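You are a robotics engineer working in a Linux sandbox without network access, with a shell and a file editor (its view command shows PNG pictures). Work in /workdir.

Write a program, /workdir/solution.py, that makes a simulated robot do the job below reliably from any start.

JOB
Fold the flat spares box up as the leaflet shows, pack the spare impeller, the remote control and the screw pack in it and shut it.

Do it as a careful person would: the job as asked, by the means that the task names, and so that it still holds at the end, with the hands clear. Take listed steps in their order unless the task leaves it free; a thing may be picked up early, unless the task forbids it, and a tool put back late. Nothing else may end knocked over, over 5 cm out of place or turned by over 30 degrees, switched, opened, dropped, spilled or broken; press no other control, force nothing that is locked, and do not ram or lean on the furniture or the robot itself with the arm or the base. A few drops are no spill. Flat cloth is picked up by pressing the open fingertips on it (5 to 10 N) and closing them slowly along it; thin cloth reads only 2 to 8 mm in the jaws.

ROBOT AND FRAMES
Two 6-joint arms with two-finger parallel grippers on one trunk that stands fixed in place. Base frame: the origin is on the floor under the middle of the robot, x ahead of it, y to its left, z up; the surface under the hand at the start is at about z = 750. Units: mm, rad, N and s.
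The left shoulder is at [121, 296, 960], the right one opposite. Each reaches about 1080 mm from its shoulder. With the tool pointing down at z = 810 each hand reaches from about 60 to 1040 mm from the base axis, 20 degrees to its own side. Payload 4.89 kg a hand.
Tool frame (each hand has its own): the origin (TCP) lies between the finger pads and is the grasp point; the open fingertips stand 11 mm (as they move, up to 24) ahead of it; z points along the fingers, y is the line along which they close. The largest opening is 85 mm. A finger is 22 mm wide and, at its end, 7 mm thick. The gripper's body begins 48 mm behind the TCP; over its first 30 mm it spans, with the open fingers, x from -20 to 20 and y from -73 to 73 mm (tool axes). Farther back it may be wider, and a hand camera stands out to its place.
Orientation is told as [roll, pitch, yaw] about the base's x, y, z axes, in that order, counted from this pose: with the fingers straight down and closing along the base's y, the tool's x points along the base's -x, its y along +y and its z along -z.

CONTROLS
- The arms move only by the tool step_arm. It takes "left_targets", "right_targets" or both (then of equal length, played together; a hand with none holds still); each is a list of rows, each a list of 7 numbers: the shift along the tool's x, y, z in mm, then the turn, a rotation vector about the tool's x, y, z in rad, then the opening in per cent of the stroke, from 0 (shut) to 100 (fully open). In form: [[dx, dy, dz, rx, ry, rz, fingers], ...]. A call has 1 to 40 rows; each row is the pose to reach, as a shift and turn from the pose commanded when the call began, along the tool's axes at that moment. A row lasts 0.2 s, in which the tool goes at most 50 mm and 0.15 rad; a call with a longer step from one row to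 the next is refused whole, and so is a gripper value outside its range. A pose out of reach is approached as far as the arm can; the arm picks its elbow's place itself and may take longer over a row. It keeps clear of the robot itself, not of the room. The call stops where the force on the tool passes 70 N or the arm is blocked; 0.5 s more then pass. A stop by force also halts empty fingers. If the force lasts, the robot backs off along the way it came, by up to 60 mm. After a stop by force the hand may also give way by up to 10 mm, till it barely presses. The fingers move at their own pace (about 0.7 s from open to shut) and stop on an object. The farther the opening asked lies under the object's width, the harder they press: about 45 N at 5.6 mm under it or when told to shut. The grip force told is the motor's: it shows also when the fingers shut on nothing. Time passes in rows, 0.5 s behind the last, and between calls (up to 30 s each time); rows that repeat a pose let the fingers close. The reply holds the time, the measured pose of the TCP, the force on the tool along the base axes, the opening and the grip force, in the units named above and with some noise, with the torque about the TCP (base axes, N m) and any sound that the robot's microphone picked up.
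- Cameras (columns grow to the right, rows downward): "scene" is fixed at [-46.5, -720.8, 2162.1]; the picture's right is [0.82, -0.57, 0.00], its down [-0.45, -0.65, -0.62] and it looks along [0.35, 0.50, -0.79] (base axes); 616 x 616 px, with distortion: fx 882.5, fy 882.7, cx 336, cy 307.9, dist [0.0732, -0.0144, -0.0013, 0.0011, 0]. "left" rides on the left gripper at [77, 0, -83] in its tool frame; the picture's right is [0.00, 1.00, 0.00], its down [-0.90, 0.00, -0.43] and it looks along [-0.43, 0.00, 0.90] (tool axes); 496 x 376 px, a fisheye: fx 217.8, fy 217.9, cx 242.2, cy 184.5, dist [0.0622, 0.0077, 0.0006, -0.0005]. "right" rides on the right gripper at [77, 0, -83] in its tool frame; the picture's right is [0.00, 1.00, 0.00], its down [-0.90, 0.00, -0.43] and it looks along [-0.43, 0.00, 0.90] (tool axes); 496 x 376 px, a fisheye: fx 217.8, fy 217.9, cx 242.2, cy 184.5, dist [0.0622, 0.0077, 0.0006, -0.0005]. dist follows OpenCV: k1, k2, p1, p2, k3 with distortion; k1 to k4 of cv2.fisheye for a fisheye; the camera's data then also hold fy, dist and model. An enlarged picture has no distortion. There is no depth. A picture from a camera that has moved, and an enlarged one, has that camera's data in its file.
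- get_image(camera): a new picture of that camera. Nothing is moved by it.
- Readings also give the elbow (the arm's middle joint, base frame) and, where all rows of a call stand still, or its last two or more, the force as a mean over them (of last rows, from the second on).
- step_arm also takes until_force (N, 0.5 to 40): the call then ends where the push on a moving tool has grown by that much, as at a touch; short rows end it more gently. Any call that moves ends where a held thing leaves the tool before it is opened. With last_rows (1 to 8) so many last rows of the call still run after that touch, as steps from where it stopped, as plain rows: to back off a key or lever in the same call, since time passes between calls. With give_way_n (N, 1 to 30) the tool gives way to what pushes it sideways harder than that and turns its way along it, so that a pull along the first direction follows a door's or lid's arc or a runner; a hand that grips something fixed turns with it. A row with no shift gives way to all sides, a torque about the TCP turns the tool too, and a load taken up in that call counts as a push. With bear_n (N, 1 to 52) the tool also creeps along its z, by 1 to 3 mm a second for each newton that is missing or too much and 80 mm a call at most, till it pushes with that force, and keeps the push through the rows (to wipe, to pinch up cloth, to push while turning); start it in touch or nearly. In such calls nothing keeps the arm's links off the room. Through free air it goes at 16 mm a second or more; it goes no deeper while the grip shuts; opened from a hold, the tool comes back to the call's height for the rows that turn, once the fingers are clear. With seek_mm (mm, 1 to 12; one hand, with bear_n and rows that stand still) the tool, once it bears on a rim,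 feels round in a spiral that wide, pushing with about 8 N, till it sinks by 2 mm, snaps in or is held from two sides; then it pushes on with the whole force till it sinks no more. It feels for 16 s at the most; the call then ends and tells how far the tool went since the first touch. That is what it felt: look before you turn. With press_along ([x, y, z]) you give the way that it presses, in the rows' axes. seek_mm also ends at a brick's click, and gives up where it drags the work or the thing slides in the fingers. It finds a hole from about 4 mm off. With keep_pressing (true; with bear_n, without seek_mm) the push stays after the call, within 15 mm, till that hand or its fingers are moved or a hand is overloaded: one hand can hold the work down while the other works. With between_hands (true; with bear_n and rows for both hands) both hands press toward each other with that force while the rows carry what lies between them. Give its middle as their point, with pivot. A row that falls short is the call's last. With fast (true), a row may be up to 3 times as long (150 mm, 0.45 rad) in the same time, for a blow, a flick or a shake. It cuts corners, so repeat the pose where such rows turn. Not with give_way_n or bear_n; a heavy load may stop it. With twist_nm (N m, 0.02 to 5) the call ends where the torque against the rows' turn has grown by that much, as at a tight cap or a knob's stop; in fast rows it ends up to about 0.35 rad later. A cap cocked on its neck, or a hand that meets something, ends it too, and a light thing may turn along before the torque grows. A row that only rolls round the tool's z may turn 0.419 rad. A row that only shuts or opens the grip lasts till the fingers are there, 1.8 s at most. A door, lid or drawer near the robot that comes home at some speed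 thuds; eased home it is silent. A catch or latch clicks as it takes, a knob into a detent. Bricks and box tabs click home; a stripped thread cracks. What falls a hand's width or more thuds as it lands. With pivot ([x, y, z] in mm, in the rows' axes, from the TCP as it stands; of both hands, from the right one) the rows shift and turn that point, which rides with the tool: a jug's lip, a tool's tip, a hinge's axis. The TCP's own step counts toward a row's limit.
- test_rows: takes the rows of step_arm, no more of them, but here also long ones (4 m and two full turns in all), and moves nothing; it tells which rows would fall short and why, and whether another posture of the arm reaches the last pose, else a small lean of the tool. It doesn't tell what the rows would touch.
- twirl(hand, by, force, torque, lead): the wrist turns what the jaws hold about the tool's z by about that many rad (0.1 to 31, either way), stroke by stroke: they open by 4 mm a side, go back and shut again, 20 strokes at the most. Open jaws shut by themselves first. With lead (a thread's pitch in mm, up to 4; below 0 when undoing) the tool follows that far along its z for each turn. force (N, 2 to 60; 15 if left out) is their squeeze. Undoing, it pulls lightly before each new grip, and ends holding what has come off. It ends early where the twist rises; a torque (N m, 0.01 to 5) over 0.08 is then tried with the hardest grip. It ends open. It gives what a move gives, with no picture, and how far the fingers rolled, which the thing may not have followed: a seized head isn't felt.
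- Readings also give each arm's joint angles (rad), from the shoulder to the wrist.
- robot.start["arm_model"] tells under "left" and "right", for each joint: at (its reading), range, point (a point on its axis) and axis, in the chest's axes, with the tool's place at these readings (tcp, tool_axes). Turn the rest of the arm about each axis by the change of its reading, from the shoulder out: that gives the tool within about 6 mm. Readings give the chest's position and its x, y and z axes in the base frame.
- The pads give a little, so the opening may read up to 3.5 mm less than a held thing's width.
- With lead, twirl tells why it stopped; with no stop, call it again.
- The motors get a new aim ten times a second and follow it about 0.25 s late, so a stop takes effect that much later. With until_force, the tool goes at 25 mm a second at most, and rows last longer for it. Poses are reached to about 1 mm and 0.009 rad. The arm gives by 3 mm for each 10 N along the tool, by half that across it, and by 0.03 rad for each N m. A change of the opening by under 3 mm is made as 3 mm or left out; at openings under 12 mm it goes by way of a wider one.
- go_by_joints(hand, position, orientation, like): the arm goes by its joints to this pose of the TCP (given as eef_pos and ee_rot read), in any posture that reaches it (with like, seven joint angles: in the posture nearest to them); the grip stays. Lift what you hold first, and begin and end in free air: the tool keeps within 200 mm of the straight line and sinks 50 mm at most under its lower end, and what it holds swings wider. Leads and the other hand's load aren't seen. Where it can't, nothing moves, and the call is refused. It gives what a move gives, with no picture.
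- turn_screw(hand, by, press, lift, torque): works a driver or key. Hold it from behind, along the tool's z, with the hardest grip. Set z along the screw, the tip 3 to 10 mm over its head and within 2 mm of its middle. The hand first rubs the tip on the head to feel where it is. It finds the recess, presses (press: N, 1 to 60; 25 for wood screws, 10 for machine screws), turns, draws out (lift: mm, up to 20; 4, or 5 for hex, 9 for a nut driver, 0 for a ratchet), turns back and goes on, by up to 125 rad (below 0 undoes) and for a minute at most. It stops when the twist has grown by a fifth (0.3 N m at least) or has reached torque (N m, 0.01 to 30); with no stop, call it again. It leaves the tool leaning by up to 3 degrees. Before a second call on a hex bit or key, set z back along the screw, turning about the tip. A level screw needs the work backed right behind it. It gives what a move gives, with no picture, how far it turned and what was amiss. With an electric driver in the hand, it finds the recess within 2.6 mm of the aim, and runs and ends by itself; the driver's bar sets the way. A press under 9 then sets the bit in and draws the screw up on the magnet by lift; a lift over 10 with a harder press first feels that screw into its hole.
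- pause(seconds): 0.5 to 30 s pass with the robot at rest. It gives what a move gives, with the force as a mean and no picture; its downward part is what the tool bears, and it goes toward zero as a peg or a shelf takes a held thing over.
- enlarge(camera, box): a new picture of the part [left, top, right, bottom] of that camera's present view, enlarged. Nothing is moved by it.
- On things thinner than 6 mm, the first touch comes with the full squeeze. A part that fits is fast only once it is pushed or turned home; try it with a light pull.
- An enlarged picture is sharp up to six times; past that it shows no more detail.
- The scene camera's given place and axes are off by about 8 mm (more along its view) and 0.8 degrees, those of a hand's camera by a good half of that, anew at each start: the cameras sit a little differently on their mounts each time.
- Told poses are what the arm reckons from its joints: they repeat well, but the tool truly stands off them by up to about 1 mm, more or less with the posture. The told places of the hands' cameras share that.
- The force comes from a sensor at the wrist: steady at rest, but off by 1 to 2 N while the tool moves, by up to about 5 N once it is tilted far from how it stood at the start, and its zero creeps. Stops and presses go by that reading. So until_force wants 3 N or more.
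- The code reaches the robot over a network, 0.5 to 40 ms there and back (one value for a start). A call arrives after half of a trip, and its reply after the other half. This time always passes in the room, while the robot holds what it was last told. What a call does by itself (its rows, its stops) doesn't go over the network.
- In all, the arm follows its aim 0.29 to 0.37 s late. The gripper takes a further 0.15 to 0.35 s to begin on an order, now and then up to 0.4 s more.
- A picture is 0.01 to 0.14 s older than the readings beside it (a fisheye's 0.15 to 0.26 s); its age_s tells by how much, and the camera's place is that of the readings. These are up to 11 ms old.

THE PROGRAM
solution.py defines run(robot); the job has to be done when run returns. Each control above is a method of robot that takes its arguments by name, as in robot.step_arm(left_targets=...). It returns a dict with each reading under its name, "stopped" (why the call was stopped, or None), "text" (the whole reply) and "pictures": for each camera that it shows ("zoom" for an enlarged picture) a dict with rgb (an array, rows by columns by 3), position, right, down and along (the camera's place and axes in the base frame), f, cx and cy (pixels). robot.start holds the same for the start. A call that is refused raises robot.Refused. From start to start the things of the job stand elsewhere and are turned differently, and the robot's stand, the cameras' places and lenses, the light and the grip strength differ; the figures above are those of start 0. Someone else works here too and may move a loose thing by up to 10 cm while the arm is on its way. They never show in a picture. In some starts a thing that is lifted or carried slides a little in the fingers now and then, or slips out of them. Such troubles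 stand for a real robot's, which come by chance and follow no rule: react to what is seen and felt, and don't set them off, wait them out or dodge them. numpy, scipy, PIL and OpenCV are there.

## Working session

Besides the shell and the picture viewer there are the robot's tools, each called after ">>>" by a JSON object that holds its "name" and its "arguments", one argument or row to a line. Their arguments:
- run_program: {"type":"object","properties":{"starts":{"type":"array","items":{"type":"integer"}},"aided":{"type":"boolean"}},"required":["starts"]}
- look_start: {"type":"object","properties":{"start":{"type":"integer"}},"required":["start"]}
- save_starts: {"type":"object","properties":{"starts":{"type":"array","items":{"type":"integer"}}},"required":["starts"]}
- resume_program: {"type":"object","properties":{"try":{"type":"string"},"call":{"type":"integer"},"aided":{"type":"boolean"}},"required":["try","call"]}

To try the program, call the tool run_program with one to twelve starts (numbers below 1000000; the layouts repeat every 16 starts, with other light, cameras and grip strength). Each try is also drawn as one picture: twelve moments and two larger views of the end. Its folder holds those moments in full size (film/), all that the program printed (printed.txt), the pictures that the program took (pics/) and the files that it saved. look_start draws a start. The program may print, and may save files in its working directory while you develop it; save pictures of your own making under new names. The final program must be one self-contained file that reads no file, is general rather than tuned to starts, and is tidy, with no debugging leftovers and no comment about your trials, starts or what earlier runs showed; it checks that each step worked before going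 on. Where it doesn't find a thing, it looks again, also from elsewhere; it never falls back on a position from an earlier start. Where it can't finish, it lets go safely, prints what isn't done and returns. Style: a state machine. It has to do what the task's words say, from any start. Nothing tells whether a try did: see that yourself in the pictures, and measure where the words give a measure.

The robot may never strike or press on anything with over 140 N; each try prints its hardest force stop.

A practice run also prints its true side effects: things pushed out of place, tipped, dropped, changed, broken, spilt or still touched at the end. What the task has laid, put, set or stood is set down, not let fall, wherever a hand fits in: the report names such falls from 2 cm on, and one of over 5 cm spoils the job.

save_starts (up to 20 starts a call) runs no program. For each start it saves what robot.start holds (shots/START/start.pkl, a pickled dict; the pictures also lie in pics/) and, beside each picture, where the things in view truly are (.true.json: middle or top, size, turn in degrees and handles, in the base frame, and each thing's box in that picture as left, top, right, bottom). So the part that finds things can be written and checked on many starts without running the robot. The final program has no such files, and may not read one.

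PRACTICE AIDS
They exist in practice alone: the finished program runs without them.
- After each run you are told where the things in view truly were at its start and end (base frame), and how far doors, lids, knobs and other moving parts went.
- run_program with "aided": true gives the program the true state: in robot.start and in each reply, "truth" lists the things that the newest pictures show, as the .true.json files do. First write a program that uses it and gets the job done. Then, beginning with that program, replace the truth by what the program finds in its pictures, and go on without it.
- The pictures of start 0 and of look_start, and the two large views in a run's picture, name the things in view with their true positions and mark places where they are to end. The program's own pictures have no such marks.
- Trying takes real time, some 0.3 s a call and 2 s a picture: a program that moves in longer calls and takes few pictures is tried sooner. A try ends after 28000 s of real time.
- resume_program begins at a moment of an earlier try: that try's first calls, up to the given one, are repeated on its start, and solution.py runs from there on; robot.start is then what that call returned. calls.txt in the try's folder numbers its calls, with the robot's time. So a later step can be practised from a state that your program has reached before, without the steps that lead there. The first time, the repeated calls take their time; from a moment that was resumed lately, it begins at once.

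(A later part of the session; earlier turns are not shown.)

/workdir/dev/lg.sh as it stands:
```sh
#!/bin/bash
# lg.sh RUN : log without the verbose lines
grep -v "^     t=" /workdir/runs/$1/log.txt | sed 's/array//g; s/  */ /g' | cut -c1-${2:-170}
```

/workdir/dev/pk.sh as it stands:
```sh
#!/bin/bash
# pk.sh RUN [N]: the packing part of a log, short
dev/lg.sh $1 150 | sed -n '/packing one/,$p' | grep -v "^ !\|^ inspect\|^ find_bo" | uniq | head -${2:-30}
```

>>> {"name": "run_program", "arguments": {
  "starts": [16,17,24,130,31,28],
  "aided": true
}}

```text
start 16: the program ran to its end; ended at 730 s after 371 calls; force stops 0; side effects: none; picture: runs/055_start16/film.png
truly, at the start (base frame, mm): flat spares box middle [593.0, 72.0, 751.0], turned 125.0 degrees; spare impeller middle [717.0, 354.0, 760.0], turned 172.0 degrees; flat spares box inside top [592.0, 71.0, 753.0], turned 125.0 degrees; remote control middle [781.0, 533.0, 758.0], turned 59.0 degrees; screw pack middle [572.0, 396.0, 760.0], turned -139.0 degrees; flat spares box back wall middle [504.0, 11.0, 751.0], turned to -0.0 degrees (shut 90.0, open 0.0); flat spares box left back ear middle [578.0, -94.0, 751.0], turned to 0.0 degrees (shut 90.0, open 0.0); flat spares box left side middle [666.0, -33.0, 751.0], turned to 0.0 degrees (shut 90.0, open 0.0); flat spares box lid middle [419.0, -48.0, 751.0], turned to 0.0 degrees (shut 90.0, open 0.0); flat spares box right back ear middle [432.0, 116.0, 751.0], turned to 0.0 degrees (shut 90.0, open 0.0); flat spares box right side middle [520.0, 178.0, 751.0], turned to 0.0 degrees (shut 90.0, open 0.0); flat spares box front wall middle [682.0, 134.0, 751.0], turned to -0.0 degrees (shut 90.0, open 0.0); flat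 spares box left lid wing middle [483.0, -147.0, 751.0], turned to 0.0 degrees (shut 90.0, open 0.0); flat spares box left front ear middle [754.0, 28.0, 751.0], turned to -0.0 degrees (shut 90.0, open 0.0); flat spares box wall top middle [707.0, 151.0, 751.0], turned to -0.0 degrees (shut 90.0, open 0.0); flat spares box right lid wing middle [350.0, 47.0, 751.0], turned to 0.0 degrees (shut 90.0, open 0.0)
truly, at the end (base frame, mm): flat spares box middle [620.0, -121.0, 751.0], turned 180.0 degrees; spare impeller middle [658.0, -127.0, 763.0], turned 113.0 degrees; flat spares box inside top [620.0, -122.0, 753.0], turned 180.0 degrees; remote control middle [571.0, -149.0, 761.0], turned 90.0 degrees; screw pack middle [572.0, -87.0, 763.0], turned 89.0 degrees; flat spares box back wall middle [620.0, -202.0, 778.0], turned to 90.0 degrees (shut 90.0, open 0.0); flat spares box left back ear middle [693.0, -199.0, 778.0], turned to 89.6 degrees (shut 90.0, open 0.0); flat spares box right back ear middle [548.0, -199.0, 778.0], turned to 89.6 degrees (shut 90.0, open 0.0); flat spares box lid middle [620.0, -126.0, 802.0], turned to 91.7 degrees (shut 90.0, open 0.0); flat spares box left lid wing middle [716.0, -123.0, 782.0], turned to 93.0 degrees (shut 90.0, open 0.0); flat spares box right lid wing middle [525.0, -123.0, 782.0], turned to 93.3 degrees (shut 90.0, open 0.0); flat spares box left side middle [722.0, -121.0, 778.0], turned to 89.4 degrees (shut 90.0, open 0.0); flat spares box right side middle [519.0, -120.0, 778.0], turned to 89.4 degrees (shut 90.0, open 0.0); flat spares box wall top middle [621.0, -42.0, 805.0], turned to 80.4 degrees (shut 90.0, open 0.0); flat spares box front wall middle [621.0, -39.0, 778.0], turned to 89.5 degrees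 (shut 90.0, open 0.0); flat spares box inner wall middle [621.0, -46.0, 780.0], turned to 98.7 degrees (shut 90.0, open 0.0)
truly, parts that move: flat spares box back wall turns from 90 (shut) to 0 (open) degrees: -0 at the start, -0.2 to 90.5 on the way, 90 at the end; flat spares box left back ear turns from 90 (shut) to 0 (open) degrees: 0 at the start, -27.9 to 145.1 on the way, 89.6 at the end; flat spares box left side turns from 90 (shut) to 0 (open) degrees: 0 at the start, 0 to 146.7 on the way, 89.4 at the end; flat spares box lid turns from 90 (shut) to 0 (open) degrees: 0 at the start, -0.6 to 91.7 on the way, 91.7 at the end; flat spares box right back ear turns from 90 (shut) to 0 (open) degrees: 0 at the start, -27.9 to 146.2 on the way, 89.6 at the end; flat spares box right side turns from 90 (shut) to 0 (open) degrees: 0 at the start, 0 to 146.9 on the way, 89.4 at the end; flat spares box front wall turns from 90 (shut) to 0 (open) degrees: -0 at the start, -0 to 91 on the way, 89.5 at the end; flat spares box left lid wing turns from 90 (shut) to 0 (open) degrees: 0 at the start, 0 to 157.2 on the way, 93 at the end

start 17: the program ran to its end; ended at 767 s after 403 calls; force stops 0; side effects: none; picture: runs/055_start17/film.png
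truly, at the start (base frame, mm): flat spares box middle [530.0, -34.0, 751.0], turned 23.0 degrees; spare impeller middle [832.0, 288.0, 760.0], turned 40.0 degrees; flat spares box inside top [529.0, -33.0, 753.0], turned 23.0 degrees; remote control middle [722.0, 115.0, 758.0], turned -94.0 degrees; screw pack middle [656.0, 328.0, 760.0], turned 76.0 degrees; flat spares box right front ear middle [690.0, -83.0, 751.0], turned to -0.0 degrees (shut 90.0, open 0.0); flat spares box wall top middle [584.0, -161.0, 751.0], turned to -0.0 degrees (shut 90.0, open 0.0); flat spares box front wall middle [572.0, -134.0, 751.0], turned to -0.0 degrees (shut 90.0, open 0.0); flat spares box inner wall middle [596.0, -188.0, 751.0], turned to -0.0 degrees (shut 90.0, open 0.0); flat spares box right side middle [647.0, 16.0, 751.0], turned to 0.0 degrees (shut 90.0, open 0.0); flat spares box left front ear middle [454.0, -183.0, 751.0], turned to -0.0 degrees (shut 90.0, open 0.0); leaflet middle [938.0, -59.0, 883.0], turned -90.0 degrees; flat spares box right back ear middle [605.0, 115.0, 751.0], turned to 0.0 degrees (shut 90.0, open 0.0); flat spares box lid flap middle [408.0, 251.0, 751.0], turned to 0.0 degrees (shut 90.0, open 0.0); flat spares box left side middle [412.0, -85.0, 751.0], turned to 0.0 degrees (shut 90.0, open 0.0); flat spares box back wall middle [487.0, 65.0, 751.0], turned to -0.0 degrees (shut 90.0, open 0.0)
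truly, at the end (base frame, mm): flat spares box middle [621.0, -122.0, 751.0], turned -180.0 degrees; flat spares box back wall middle [621.0, -205.0, 778.0], turned to 87.3 degrees (shut 90.0, open 0.0); flat spares box right back ear middle [548.0, -200.0, 779.0], turned to 89.4 degrees (shut 90.0, open 0.0); flat spares box lid middle [621.0, -130.0, 810.0], turned to 88.2 degrees (shut 90.0, open 0.0); flat spares box right lid wing middle [525.0, -125.0, 790.0], turned to 92.4 degrees (shut 90.0, open 0.0); flat spares box left side middle [723.0, -122.0, 778.0], turned to 88.8 degrees (shut 90.0, open 0.0); flat spares box right side middle [519.0, -122.0, 778.0], turned to 88.8 degrees (shut 90.0, open 0.0); flat spares box wall top middle [621.0, -43.0, 805.0], turned to 80.0 degrees (shut 90.0, open 0.0); flat spares box lid flap middle [621.0, -52.0, 794.0], turned to 90.5 degrees (shut 90.0, open 0.0); flat spares box front wall middle [621.0, -40.0, 778.0], turned to 89.5 degrees (shut 90.0, open 0.0)
truly, parts that move: flat spares box right front ear turns from 90 (shut) to 0 (open) degrees: -0 at the start, -27.9 to 137.9 on the way, 89.6 at the end; flat spares box wall top turns from 90 (shut) to 0 (open) degrees: -0 at the start, -0 to 80 on the way, 80 at the end; flat spares box front wall turns from 90 (shut) to 0 (open) degrees: -0 at the start, -0 to 90.9 on the way, 89.5 at the end; flat spares box inner wall turns from 90 (shut) to 0 (open) degrees: -0 at the start, -0 to 119 on the way, 99.1 at the end; flat spares box right side turns from 90 (shut) to 0 (open) degrees: 0 at the start, 0 to 146.8 on the way, 88.8 at the end; flat spares box left front ear turns from 90 (shut) to 0 (open) degrees: -0 at the start, -27.9 to 137.2 on the way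, 89.6 at the end; flat spares box right back ear turns from 90 (shut) to 0 (open) degrees: 0 at the start, -27.9 to 146.1 on the way, 89.4 at the end; flat spares box lid flap turns from 90 (shut) to 0 (open) degrees: 0 at the start, 0 to 111.6 on the way, 90.5 at the end

start 24: the program ran to its end; ended at 735 s after 379 calls; force stops 0; side effects: none; picture: runs/055_start24/film.png
truly, at the start (base frame, mm): flat spares box middle [627.0, 75.0, 751.0], turned 96.0 degrees; spare impeller middle [747.0, 454.0, 760.0], turned -11.0 degrees; flat spares box inside top [626.0, 75.0, 753.0], turned 96.0 degrees; remote control middle [887.0, 292.0, 758.0], turned 176.0 degrees; screw pack middle [772.0, 323.0, 760.0], turned 51.0 degrees; flat spares box left side middle [641.0, -53.0, 751.0], turned to 0.0 degrees (shut 90.0, open 0.0); flat spares box left back ear middle [534.0, -64.0, 751.0], turned to 0.0 degrees (shut 90.0, open 0.0); flat spares box left front ear middle [748.0, -41.0, 751.0], turned to -0.0 degrees (shut 90.0, open 0.0); flat spares box back wall middle [520.0, 64.0, 751.0], turned to -0.0 degrees (shut 90.0, open 0.0); flat spares box front wall middle [735.0, 86.0, 751.0], turned to -0.0 degrees (shut 90.0, open 0.0); flat spares box wall top middle [765.0, 89.0, 751.0], turned to -0.0 degrees (shut 90.0, open 0.0); flat spares box left lid wing middle [426.0, -64.0, 751.0], turned to 0.0 degrees (shut 90.0, open 0.0); flat spares box inner wall middle [794.0, 92.0, 751.0], turned to -0.0 degrees (shut 90.0, open 0.0); flat spares box lid middle [417.0, 53.0, 751.0], turned to 0.0 degrees (shut 90.0, open 0.0); flat spares box right side middle [614.0, 202.0, 751.0], turned to 0.0 degrees (shut 90.0, open 0.0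); flat spares box right back ear middle [507.0, 191.0, 751.0], turned to 0.0 degrees (shut 90.0, open 0.0)
truly, at the end (base frame, mm): flat spares box middle [621.0, -121.0, 751.0], turned 180.0 degrees; spare impeller middle [660.0, -137.0, 763.0], turned -10.0 degrees; flat spares box inside top [621.0, -123.0, 753.0], turned 180.0 degrees; remote control middle [571.0, -150.0, 761.0], turned 90.0 degrees; screw pack middle [575.0, -89.0, 763.0], turned -90.0 degrees; flat spares box back wall middle [620.0, -203.0, 778.0], turned to 90.0 degrees (shut 90.0, open 0.0); flat spares box left back ear middle [693.0, -200.0, 778.0], turned to 89.6 degrees (shut 90.0, open 0.0); flat spares box right back ear middle [548.0, -199.0, 778.0], turned to 89.6 degrees (shut 90.0, open 0.0); flat spares box lid middle [621.0, -126.0, 802.0], turned to 91.8 degrees (shut 90.0, open 0.0); flat spares box left lid wing middle [717.0, -124.0, 782.0], turned to 93.5 degrees (shut 90.0, open 0.0); flat spares box right lid wing middle [525.0, -123.0, 782.0], turned to 92.4 degrees (shut 90.0, open 0.0); flat spares box left side middle [723.0, -122.0, 778.0], turned to 89.4 degrees (shut 90.0, open 0.0); flat spares box right side middle [519.0, -121.0, 778.0], turned to 89.4 degrees (shut 90.0, open 0.0); flat spares box wall top middle [621.0, -43.0, 805.0], turned to 80.3 degrees (shut 90.0, open 0.0); flat spares box front wall middle [621.0, -40.0, 778.0], turned to 89.5 degrees (shut 90.0, open 0.0); flat spares box inner wall middle [621.0, -47.0, 780.0], turned to 98.9 degrees (shut 90.0, open 0.0)
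truly, parts that move: flat spares box left side turns from 90 (shut) to 0 (open) degrees: 0 at the start, 0 to 146.5 on the way, 89.4 at the end; flat spares box left back ear turns from 90 (shut) to 0 (open) degrees: 0 at the start, -27.9 to 145 on the way, 89.6 at the end; flat spares box left front ear turns from 90 (shut) to 0 (open) degrees: -0 at the start, -27.9 to 135.8 on the way, 89.6 at the end; flat spares box back wall turns from 90 (shut) to 0 (open) degrees: -0 at the start, -0.2 to 90.5 on the way, 90 at the end; flat spares box front wall turns from 90 (shut) to 0 (open) degrees: -0 at the start, -0 to 91.1 on the way, 89.5 at the end; flat spares box wall top turns from 90 (shut) to 0 (open) degrees: -0 at the start, -0 to 80.3 on the way, 80.3 at the end; flat spares box left lid wing turns from 90 (shut) to 0 (open) degrees: 0 at the start, 0 to 158.1 on the way, 93.5 at the end; flat spares box inner wall turns from 90 (shut) to 0 (open) degrees: -0 at the start, -0 to 118.6 on the way, 98.9 at the end

start 130: the program ran to its end; ended at 857 s after 530 calls; force stops 0; side effects: none; picture: runs/055_start130/film.png
truly, at the start (base frame, mm): flat spares box middle [711.0, -19.0, 751.0], turned -164.0 degrees; spare impeller middle [626.0, 356.0, 760.0], turned 143.0 degrees; flat spares box inside top [712.0, -20.0, 753.0], turned -164.0 degrees; remote control middle [637.0, 214.0, 758.0], turned 163.0 degrees; screw pack middle [753.0, 363.0, 760.0], turned -90.0 degrees; flat spares box right back ear middle [617.0, -157.0, 751.0], turned to 0.0 degrees (shut 90.0, open 0.0); flat spares box right side middle [588.0, -54.0, 751.0], turned to 0.0 degrees (shut 90.0, open 0.0); flat spares box right lid wing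 middle [657.0, -257.0, 751.0], turned to 0.0 degrees (shut 90.0, open 0.0); flat spares box back wall middle [741.0, -123.0, 751.0], turned to -0.0 degrees (shut 90.0, open 0.0); flat spares box lid middle [769.0, -222.0, 751.0], turned to 0.0 degrees (shut 90.0, open 0.0); flat spares box right front ear middle [559.0, 50.0, 751.0], turned to -0.0 degrees (shut 90.0, open 0.0); flat spares box lid flap middle [796.0, -317.0, 751.0], turned to 0.0 degrees (shut 90.0, open 0.0); flat spares box front wall middle [682.0, 86.0, 751.0], turned to -0.0 degrees (shut 90.0, open 0.0); flat spares box inner wall middle [665.0, 142.0, 751.0], turned to -0.0 degrees (shut 90.0, open 0.0); flat spares box wall top middle [673.0, 114.0, 751.0], turned to -0.0 degrees (shut 90.0, open 0.0); flat spares box left back ear middle [864.0, -87.0, 751.0], turned to 0.0 degrees (shut 90.0, open 0.0)
truly, at the end (base frame, mm): flat spares box middle [633.0, -122.0, 751.0], turned 179.0 degrees; spare impeller middle [603.0, 250.0, 766.0], turned 118.0 degrees; flat spares box inside top [633.0, -124.0, 753.0], turned 179.0 degrees; remote control middle [637.0, 214.0, 758.0], turned 163.0 degrees; screw pack middle [585.0, -88.0, 763.0], turned -91.0 degrees; flat spares box lid flap middle [631.0, -376.0, 883.0], turned to 62.9 degrees (shut 90.0, open 0.0); flat spares box right lid wing middle [536.0, -304.0, 840.0], turned to 92.9 degrees (shut 90.0, open 0.0); flat spares box lid middle [631.0, -313.0, 821.0], turned to -0.2 degrees (shut 90.0, open 0.0); flat spares box left lid wing middle [728.0, -306.0, 840.0], turned to 92.4 degrees (shut 90.0, open 0.0); flat spares box back wall middle [632.0, -226.0, 766.0], turned to 32.3 degrees (shut 90.0, open 0.0); flat spares box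 right back ear middle [560.0, -202.0, 779.0], turned to 85.0 degrees (shut 90.0, open 0.0); flat spares box left back ear middle [705.0, -203.0, 779.0], turned to 85.8 degrees (shut 90.0, open 0.0); flat spares box right side middle [531.0, -121.0, 778.0], turned to 88.8 degrees (shut 90.0, open 0.0); flat spares box left side middle [735.0, -123.0, 778.0], turned to 88.8 degrees (shut 90.0, open 0.0); flat spares box wall top middle [634.0, -43.0, 805.0], turned to 79.9 degrees (shut 90.0, open 0.0); flat spares box front wall middle [634.0, -40.0, 778.0], turned to 89.5 degrees (shut 90.0, open 0.0)
truly, parts that move: flat spares box right back ear turns from 90 (shut) to 0 (open) degrees: 0 at the start, -27.9 to 144.6 on the way, 85 at the end; flat spares box right side turns from 90 (shut) to 0 (open) degrees: 0 at the start, 0 to 146.7 on the way, 88.8 at the end; flat spares box right lid wing turns from 90 (shut) to 0 (open) degrees: 0 at the start, 0 to 156.9 on the way, 92.9 at the end; flat spares box back wall turns from 90 (shut) to 0 (open) degrees: -0 at the start, -0.2 to 33.1 on the way, 32.3 at the end; flat spares box lid turns from 90 (shut) to 0 (open) degrees: 0 at the start, -0.2 to 11.8 on the way, -0.2 at the end; flat spares box right front ear turns from 90 (shut) to 0 (open) degrees: -0 at the start, -27.9 to 137.9 on the way, 89.6 at the end; flat spares box lid flap turns from 90 (shut) to 0 (open) degrees: 0 at the start, 0 to 112 on the way, 62.9 at the end; flat spares box front wall turns from 90 (shut) to 0 (open) degrees: -0 at the start, -0 to 90.9 on the way, 89.5 at the end

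start 31: the program ran to its end; ended at 729 s after 364 calls; force stops 0; side effects: none; picture: runs/055_start31/film.png
truly, at the start (base frame, mm): flat spares box middle [672.0, 69.0, 751.0], turned -151.0 degrees; spare impeller middle [935.0, 407.0, 760.0], turned 98.0 degrees; flat spares box inside top [673.0, 68.0, 753.0], turned -151.0 degrees; remote control middle [647.0, 400.0, 758.0], turned -175.0 degrees; screw pack middle [741.0, 401.0, 760.0], turned -88.0 degrees; flat spares box right side middle [560.0, 7.0, 751.0], turned to 0.0 degrees (shut 90.0, open 0.0); flat spares box right back ear middle [612.0, -87.0, 751.0], turned to 0.0 degrees (shut 90.0, open 0.0); flat spares box right front ear middle [508.0, 101.0, 751.0], turned to -0.0 degrees (shut 90.0, open 0.0); flat spares box back wall middle [724.0, -26.0, 751.0], turned to -0.0 degrees (shut 90.0, open 0.0); flat spares box right lid wing middle [673.0, -176.0, 751.0], turned to 0.0 degrees (shut 90.0, open 0.0); flat spares box front wall middle [620.0, 164.0, 751.0], turned to -0.0 degrees (shut 90.0, open 0.0); flat spares box wall top middle [605.0, 190.0, 751.0], turned to -0.0 degrees (shut 90.0, open 0.0); flat spares box lid middle [774.0, -116.0, 751.0], turned to 0.0 degrees (shut 90.0, open 0.0); flat spares box inner wall middle [591.0, 216.0, 751.0], turned to -0.0 degrees (shut 90.0, open 0.0); flat spares box left side middle [784.0, 131.0, 751.0], turned to 0.0 degrees (shut 90.0, open 0.0); flat spares box left back ear middle [836.0, 37.0, 751.0], turned to 0.0 degrees (shut 90.0, open 0.0)
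truly, at the end (base frame, mm): flat spares box middle [634.0, -119.0, 751.0], turned 180.0 degrees; spare impeller middle [674.0, -134.0, 763.0], turned -7.0 degrees; flat spares box inside top [634.0, -121.0, 753.0], turned 180.0 degrees; remote control middle [584.0, -145.0, 761.0], turned -90.0 degrees; screw pack middle [588.0, -85.0, 763.0], turned -91.0 degrees; flat spares box back wall middle [634.0, -201.0, 778.0], turned to 89.8 degrees (shut 90.0, open 0.0); flat spares box right back ear middle [561.0, -197.0, 778.0], turned to 89.6 degrees (shut 90.0, open 0.0); flat spares box left back ear middle [706.0, -198.0, 778.0], turned to 89.6 degrees (shut 90.0, open 0.0); flat spares box lid middle [634.0, -125.0, 802.0], turned to 92.1 degrees (shut 90.0, open 0.0); flat spares box right lid wing middle [538.0, -121.0, 782.0], turned to 92.9 degrees (shut 90.0, open 0.0); flat spares box right side middle [532.0, -119.0, 778.0], turned to 89.4 degrees (shut 90.0, open 0.0); flat spares box left lid wing middle [730.0, -123.0, 782.0], turned to 93.1 degrees (shut 90.0, open 0.0); flat spares box left side middle [736.0, -120.0, 778.0], turned to 89.4 degrees (shut 90.0, open 0.0); flat spares box wall top middle [635.0, -41.0, 805.0], turned to 80.6 degrees (shut 90.0, open 0.0); flat spares box front wall middle [635.0, -38.0, 778.0], turned to 89.5 degrees (shut 90.0, open 0.0); flat spares box inner wall middle [635.0, -45.0, 780.0], turned to 98.5 degrees (shut 90.0, open 0.0)
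truly, parts that move: flat spares box right side turns from 90 (shut) to 0 (open) degrees: 0 at the start, 0 to 146.5 on the way, 89.4 at the end; flat spares box right back ear turns from 90 (shut) to 0 (open) degrees: 0 at the start, -27.9 to 146.2 on the way, 89.6 at the end; flat spares box right front ear turns from 90 (shut) to 0 (open) degrees: -0 at the start, -27.9 to 138.2 on the way, 89.6 at the end; flat spares box back wall turns from 90 (shut) to 0 (open) degrees: -0 at the start, -0.2 to 90.5 on the way, 89.8 at the end; flat spares box right lid wing turns from 90 (shut) to 0 (open) degrees: 0 at the start, 0 to 156.9 on the way, 92.9 at the end; flat spares box front wall turns from 90 (shut) to 0 (open) degrees: -0 at the start, -0 to 91.1 on the way, 89.5 at the end; flat spares box wall top turns from 90 (shut) to 0 (open) degrees: -0 at the start, -0 to 80.6 on the way, 80.6 at the end; flat spares box lid turns from 90 (shut) to 0 (open) degrees: 0 at the start, -0.7 to 92.1 on the way, 92.1 at the end

start 28: the program ran to its end; ended at 713 s after 363 calls; force stops 0; side effects: none; picture: runs/055_start28/film.png
truly, at the start (base frame, mm): flat spares box middle [703.0, 118.0, 751.0], turned 163.0 degrees; spare impeller middle [870.0, 381.0, 760.0], turned -134.0 degrees; flat spares box inside top [702.0, 117.0, 753.0], turned 163.0 degrees; remote control middle [653.0, 389.0, 758.0], turned -5.0 degrees; screw pack middle [747.0, 459.0, 760.0], turned -8.0 degrees; flat spares box right lid wing middle [528.0, -53.0, 751.0], turned to 0.0 degrees (shut 90.0, open 0.0); flat spares box right back ear middle [549.0, 53.0, 751.0], turned to 0.0 degrees (shut 90.0, open 0.0); flat spares box lid middle [642.0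, -84.0, 751.0], turned to 0.0 degrees (shut 90.0, open 0.0); flat spares box back wall middle [671.0, 15.0, 751.0], turned to -0.0 degrees (shut 90.0, open 0.0); flat spares box lid flap middle [613.0, -178.0, 751.0], turned to 0.0 degrees (shut 90.0, open 0.0); flat spares box right side middle [580.0, 156.0, 751.0], turned to 0.0 degrees (shut 90.0, open 0.0); flat spares box right front ear middle [611.0, 258.0, 751.0], turned to -0.0 degrees (shut 90.0, open 0.0); flat spares box left lid wing middle [753.0, -121.0, 751.0], turned to 0.0 degrees (shut 90.0, open 0.0); flat spares box left back ear middle [794.0, -22.0, 751.0], turned to 0.0 degrees (shut 90.0, open 0.0); flat spares box inner wall middle [751.0, 279.0, 751.0], turned to -0.0 degrees (shut 90.0, open 0.0); flat spares box wall top middle [743.0, 251.0, 751.0], turned to -0.0 degrees (shut 90.0, open 0.0)
truly, at the end (base frame, mm): flat spares box middle [626.0, -121.0, 751.0], turned -180.0 degrees; spare impeller middle [658.0, -133.0, 763.0], turned -127.0 degrees; flat spares box inside top [626.0, -122.0, 753.0], turned -180.0 degrees; remote control middle [576.0, -150.0, 761.0], turned -90.0 degrees; screw pack middle [578.0, -88.0, 763.0], turned -90.0 degrees; flat spares box back wall middle [626.0, -203.0, 778.0], turned to 87.8 degrees (shut 90.0, open 0.0); flat spares box right back ear middle [553.0, -199.0, 778.0], turned to 89.7 degrees (shut 90.0, open 0.0); flat spares box left back ear middle [698.0, -199.0, 778.0], turned to 89.7 degrees (shut 90.0, open 0.0); flat spares box lid middle [626.0, -128.0, 801.0], turned to 94.7 degrees (shut 90.0, open 0.0); flat spares box right lid wing middle [530.0, -125.0, 781.0], turned to 92.6 degrees (shut 90.0, open 0.0); flat spares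 box left lid wing middle [722.0, -125.0, 781.0], turned to 92.2 degrees (shut 90.0, open 0.0); flat spares box right side middle [524.0, -121.0, 778.0], turned to 89.7 degrees (shut 90.0, open 0.0); flat spares box left side middle [727.0, -121.0, 778.0], turned to 89.7 degrees (shut 90.0, open 0.0); flat spares box wall top middle [626.0, -42.0, 805.0], turned to 80.8 degrees (shut 90.0, open 0.0); flat spares box front wall middle [626.0, -39.0, 778.0], turned to 89.5 degrees (shut 90.0, open 0.0); flat spares box inner wall middle [626.0, -46.0, 780.0], turned to 98.3 degrees (shut 90.0, open 0.0)
truly, parts that move: flat spares box right lid wing turns from 90 (shut) to 0 (open) degrees: 0 at the start, 0 to 157.3 on the way, 92.6 at the end; flat spares box right back ear turns from 90 (shut) to 0 (open) degrees: 0 at the start, -27.9 to 143.1 on the way, 89.7 at the end; flat spares box lid turns from 90 (shut) to 0 (open) degrees: 0 at the start, -0.6 to 94.7 on the way, 94.7 at the end; flat spares box back wall turns from 90 (shut) to 0 (open) degrees: -0 at the start, -0.2 to 90.5 on the way, 87.8 at the end; flat spares box lid flap turns from 90 (shut) to 0 (open) degrees: 0 at the start, 0 to 109.5 on the way, 85.1 at the end; flat spares box right side turns from 90 (shut) to 0 (open) degrees: 0 at the start, 0 to 146.7 on the way, 89.7 at the end; flat spares box right front ear turns from 90 (shut) to 0 (open) degrees: -0 at the start, -27.9 to 139.3 on the way, 89.6 at the end; flat spares box left lid wing turns from 90 (shut) to 0 (open) degrees: 0 at the start, 0 to 156.4 on the way, 92.2 at the end
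```

```bash
cd /workdir; for s in 16 17 24 31 28; do echo "# $s"; dev/lg.sh 055_start$s 130 | grep -v "^==\|^ "; done; echo; dev/pk.sh 055_start130 34; sed -n '/packing one/,$p' runs/055_start130/log.txt | grep "t=" | head -16 | cut -c1-100
```

```text
# 16
The box is folded, packed and shut.
# 17
shutting the lid: stopped in row 3 (right hand): the held thing left the tool; the commanded pose is now the measured one
The box is folded, packed and shut.
# 24
The box is folded, packed and shut.
# 31
The box is folded, packed and shut.
# 28
The box is folded, packed and shut.

== packing one spare t=536 call=273
 spare #40 1.96 [627.5 351. 23. ] true[626.0, 356.0, 760.0] 143.0 tilt0
 spare #41 1.96 [628. 351.5 24.5] true[626.0, 356.0, 760.0] 143.0 tilt0
 remote #41 1.66 [637. 214. 165.5] true[637.0, 214.0, 758.0] 163.0 tilt0
 screw #41 1.57 [752. 362. 0.] true[753.0, 363.0, 760.0] -90.0 tilt0
 play: stopped in row 8 (left hand): the held thing left the tool; [('left', ([ 665.5, -129.8, 831. ]), ([134.4, 0. , 0. ]))] fetch
packing one spare: stopped in row 8 (left hand): the held thing left the tool; the commanded pose is now the measured one
== packing one spare t=574 call=302
 spare #46 1.66 [607. 244.5 0. ] true[605.0, 251.0, 767.0] 120.0 tilt21
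 spare #47 1.64 [607. 245.5 1.5] true[605.0, 251.0, 767.0] 120.0 tilt21
packing one spare: a finger has come down on something
== packing one spare t=608 call=329
 remote #51 1.23 None true[637.0, 214.0, 758.0] 163.0 tilt0
 remote #54 1.10 None true[637.0, 214.0, 758.0] 163.0 tilt0
 remote #57 1.20 None true[637.0, 214.0, 758.0] 163.0 tilt0
packing one spare: the remote control is not in sight
== packing one spare t=640 call=358
 remote #60 1.26 [ 993. -214.5 45.5] true[637.0, 214.0, 758.0] 163.0 tilt0
packing one spare: the remote control is out of reach or hemmed in
== packing one spare t=664 call=372
 screw #64 1.55 [754. 361. 1.5] true[753.0, 363.0, 760.0] -90.0 tilt0
 screw #65 1.75 [753.5 362.5 0. ] true[753.0, 363.0, 760.0] -90.0 tilt0
 screw #66 1.49 [587.1 -87.9 -1.5] true[585.0, -88.0, 763.0] -91.0 tilt0
== packing a second spare t=700 call=391
 spare #69 1.65 [608. 243.5 0. ] true[605.0, 250.0, 767.0] 120.0 tilt21
 spare #70 1.64 [608. 244. 1.5] true[605.0, 250.0, 767.0] 120.0 tilt21
packing a second spare: a finger has come down on something
== packing a second spare t=733 call=418
 remote #74 1.24 None true[637.0, 214.0, 758.0] 163.0 tilt0
 remote #77 1.16 None true[637.0, 214.0, 758.0] 163.0 tilt0
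 remote #80 1.19 None true[637.0, 214.0, 758.0] 163.0 tilt0
packing a second spare: the remote control is not in sight
== packing a second spare t=764 call=447
 remote #83 1.24 None true[637.0, 214.0, 758.0] 163.0 tilt0
== packing one spare t=536 call=273
     t=538 l [  1.  -70.5 161.6] F[-0.   0.7  0.8] g0/21
     t=539 r [ -0.8 329.8 269.6] F[-0.2 -1.3 -0.2] g0/22
     t=543 l [-121.5 -413.5  209.5] F[0.4 0.1 1.1] g0/21
     t=546 l [-261.1 -493.9  149.5] F[1.  0.2 2. ] g0/21
     t=549 l [  38.6 -451.9  208.6] F[ 0.5 -0.2  1.1] g0/21
     t=552 l [  17.9 -474.5   83.6] F[-0.4 -0.   0.2] g46/0
     t=555 l [  17.  -473.8   82. ] F[-0.2 -0.3  0.3] g46/0
     t=558 l [  16.7 -473.6   13.9] F[-0.1  0.2  1. ] g46/0
     t=560 l [  16.8 -473.7   13.8] F[ 0.1 -0.1  0.1] g30/16
     t=562 l [  16.9 -473.5   43. ] F[-0.4 -0.  -0.5] g30/16
     t=564 l [   6.  -288.9   44.3] F[-0.1  0.2  0.2] g28/0
     t=566 l [   6.  -289.1   44.4] F[-0.2  0.1  0.2] g37/0
     t=567 l [   6.2 -289.2   74.6] F[-0.3  0.1  0.1] g37/0
     t=568 l [   6.3 -289.3  159.9] F[ 0.1 -0.1 -0.1] g37/0
     t=570 l [  17.  -351.7  270.3] F[0.3 0.1 0. ] g0/22
```

```bash
cd /workdir && for s in 17 16; do sed -n '/shutting/,$p' runs/055_start$s/log.txt | sed 's/  */ /g' | cut -c1-150 | sed -n '10,30p'; echo; done
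```

```text
 t=712 r [ 0.3 77. 186.8] F[0.4 1.2 0.1] g0/26
 t=719 r [-0.1 43.7 90.6] F[-0.5 0.5 1.8] g0/26
 t=722 r [ 0.1 66.3 68.9] F[-1. 0.7 1.2] g62/0
 t=724 r [-0.1 61.2 63. ] F[-0.7 0.8 0. ] g62/1
 t=725 l [ 0.9 -79.4 66. ] F[-1. 0.1 -1.1] g0/25
 t=726 l [ -1.2 -135.1 85.2] F[-1.4 0.1 -1.4] g0/26
 t=728 r [-0.5 59.1 56.2] F[0.4 0.1 1.5] g62/0 l [ -0.5 -102.2 113.4] F[-1.2 -0.6 0. ] g0/26
 t=731 l [ -0.6 -72.9 83.4] F[-1. -3.6 -0.2] g0/22
 t=734 r [-1. 56.8 48.8] F[1.1 2.7 6.1] g64/3 l [ -0.6 -79.7 63.3] F[-0.7 -3.7 -0.1] g0/22
 play: stopped in row 3 (right hand): the held thing left the tool; [('left', array([620.3, 28. , 870. ]), array([90., -0., 25.]))] g
 ! stopped in row 3 (right hand): the held thing left the tool; the commanded pose is now the measured one
 t=735 l [ -0.1 -125.7 96.9] F[-1.2 -0.8 -0.8] g0/26
shutting the lid: stopped in row 3 (right hand): the held thing left the tool; the commanded pose is now the measured one
 t=736 l [ 0.4 -138.5 124.1] F[-1. -0.2 -0.5] g0/26
 t=737 l [ 0.2 -138.7 157.6] F[-1.3 -1. 0.4] g0/26
 t=739 r [-0.7 71.9 72.1] F[ 0.4 -0.1 -1.4] g62/0
 t=740 r [ -0.5 72.1 155.1] F[ 0.1 -0. -1.7] g62/0
 t=743 l [ 0.5 -351.8 269.9] F[-0.7 -0.2 0.5] g0/25
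 t=745 r [ -0.2 207.6 270.6] F[ 0.4 -0.1 -0.1] g0/24
 t=746 l [ 0.4 -351.7 269.8] F[-0.5 -0.4 0.7] g0/26
 low agreement 0.63 #57

 t=677 r [ -0.5 77.5 187.1] F[-0.4 1.2 -0.3] g0/12
 t=684 r [-0.9 43.3 91.2] F[-0.8 1.1 3.8] g0/17
 t=687 r [-0.2 65.7 69.3] F[0.3 0.3 2.9] g63/1
 t=689 r [-0.1 61.4 63.7] F[-0.5 1.2 2.3] g63/1
 t=690 l [ 0.1 -79.3 67.5] F[-0.7 -1.2 0.3] g0/19
 t=692 l [ 0.5 -135. 85.2] F[-0.7 -1.5 0.5] g0/18
 t=693 r [-1.1 59.5 57. ] F[0.4 2.1 2.7] g63/0 l [ 0.6 -102.1 112.8] F[-0.6 -1.1 -0.2] g0/18
 t=696 l [ -0.4 -73.2 82.9] F[ 0.7 -3.7 0.9] g0/12
 t=700 r [-1.1 57.3 48.8] F[0.5 3.3 7.4] g64/3 l [ 0.3 -80.6 62.6] F[-0.4 -5. 0.6] g0/12
 t=701 l [ 0.6 -149.9 120. ] F[-0.8 -1.5 0. ] g0/18
 t=702 r [-1. 57. 44.] F[0.6 0.3 4.5] g63/2
 t=703 r [-1.2 56.5 39.5] F[-0.2 -0. 4.1] g63/2
 t=704 r [-1.2 56.6 37.6] F[0.4 0.5 4.4] g63/2
 t=714 r [-0.5 62.8 47.9] F[-0.1 -0.1 0.3] g62/0
 t=716 r [ -0.1 249.2 280.4] F[-0.1 -0.1 0.5] g62/0
 t=722 r [-45.4 169.1 279.7] F[-0.1 -0. -0.5] g0/18
 inspect #50 t=722 [ 620.3 -120.4 179.8] err[ 0.3 0.6 -0.2] ag1.00 bw=90/31 lid=91/92 lf=88/88
 t=724 l [ 1.7 -162.5 146.9] F[-0.9 -0.8 0.5] g0/18
 t=724 l [ 1.4 -162.5 157.1] F[-0.6 -1.5 0.1] g0/18
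 t=728 l [ 2.1 -350.3 269.7] F[-0.4 -0.2 -0.2] g0/18
 t=729 r [ -0.6 209.5 270. ] F[-0.2 -0.3 -0.1] g0/18
```

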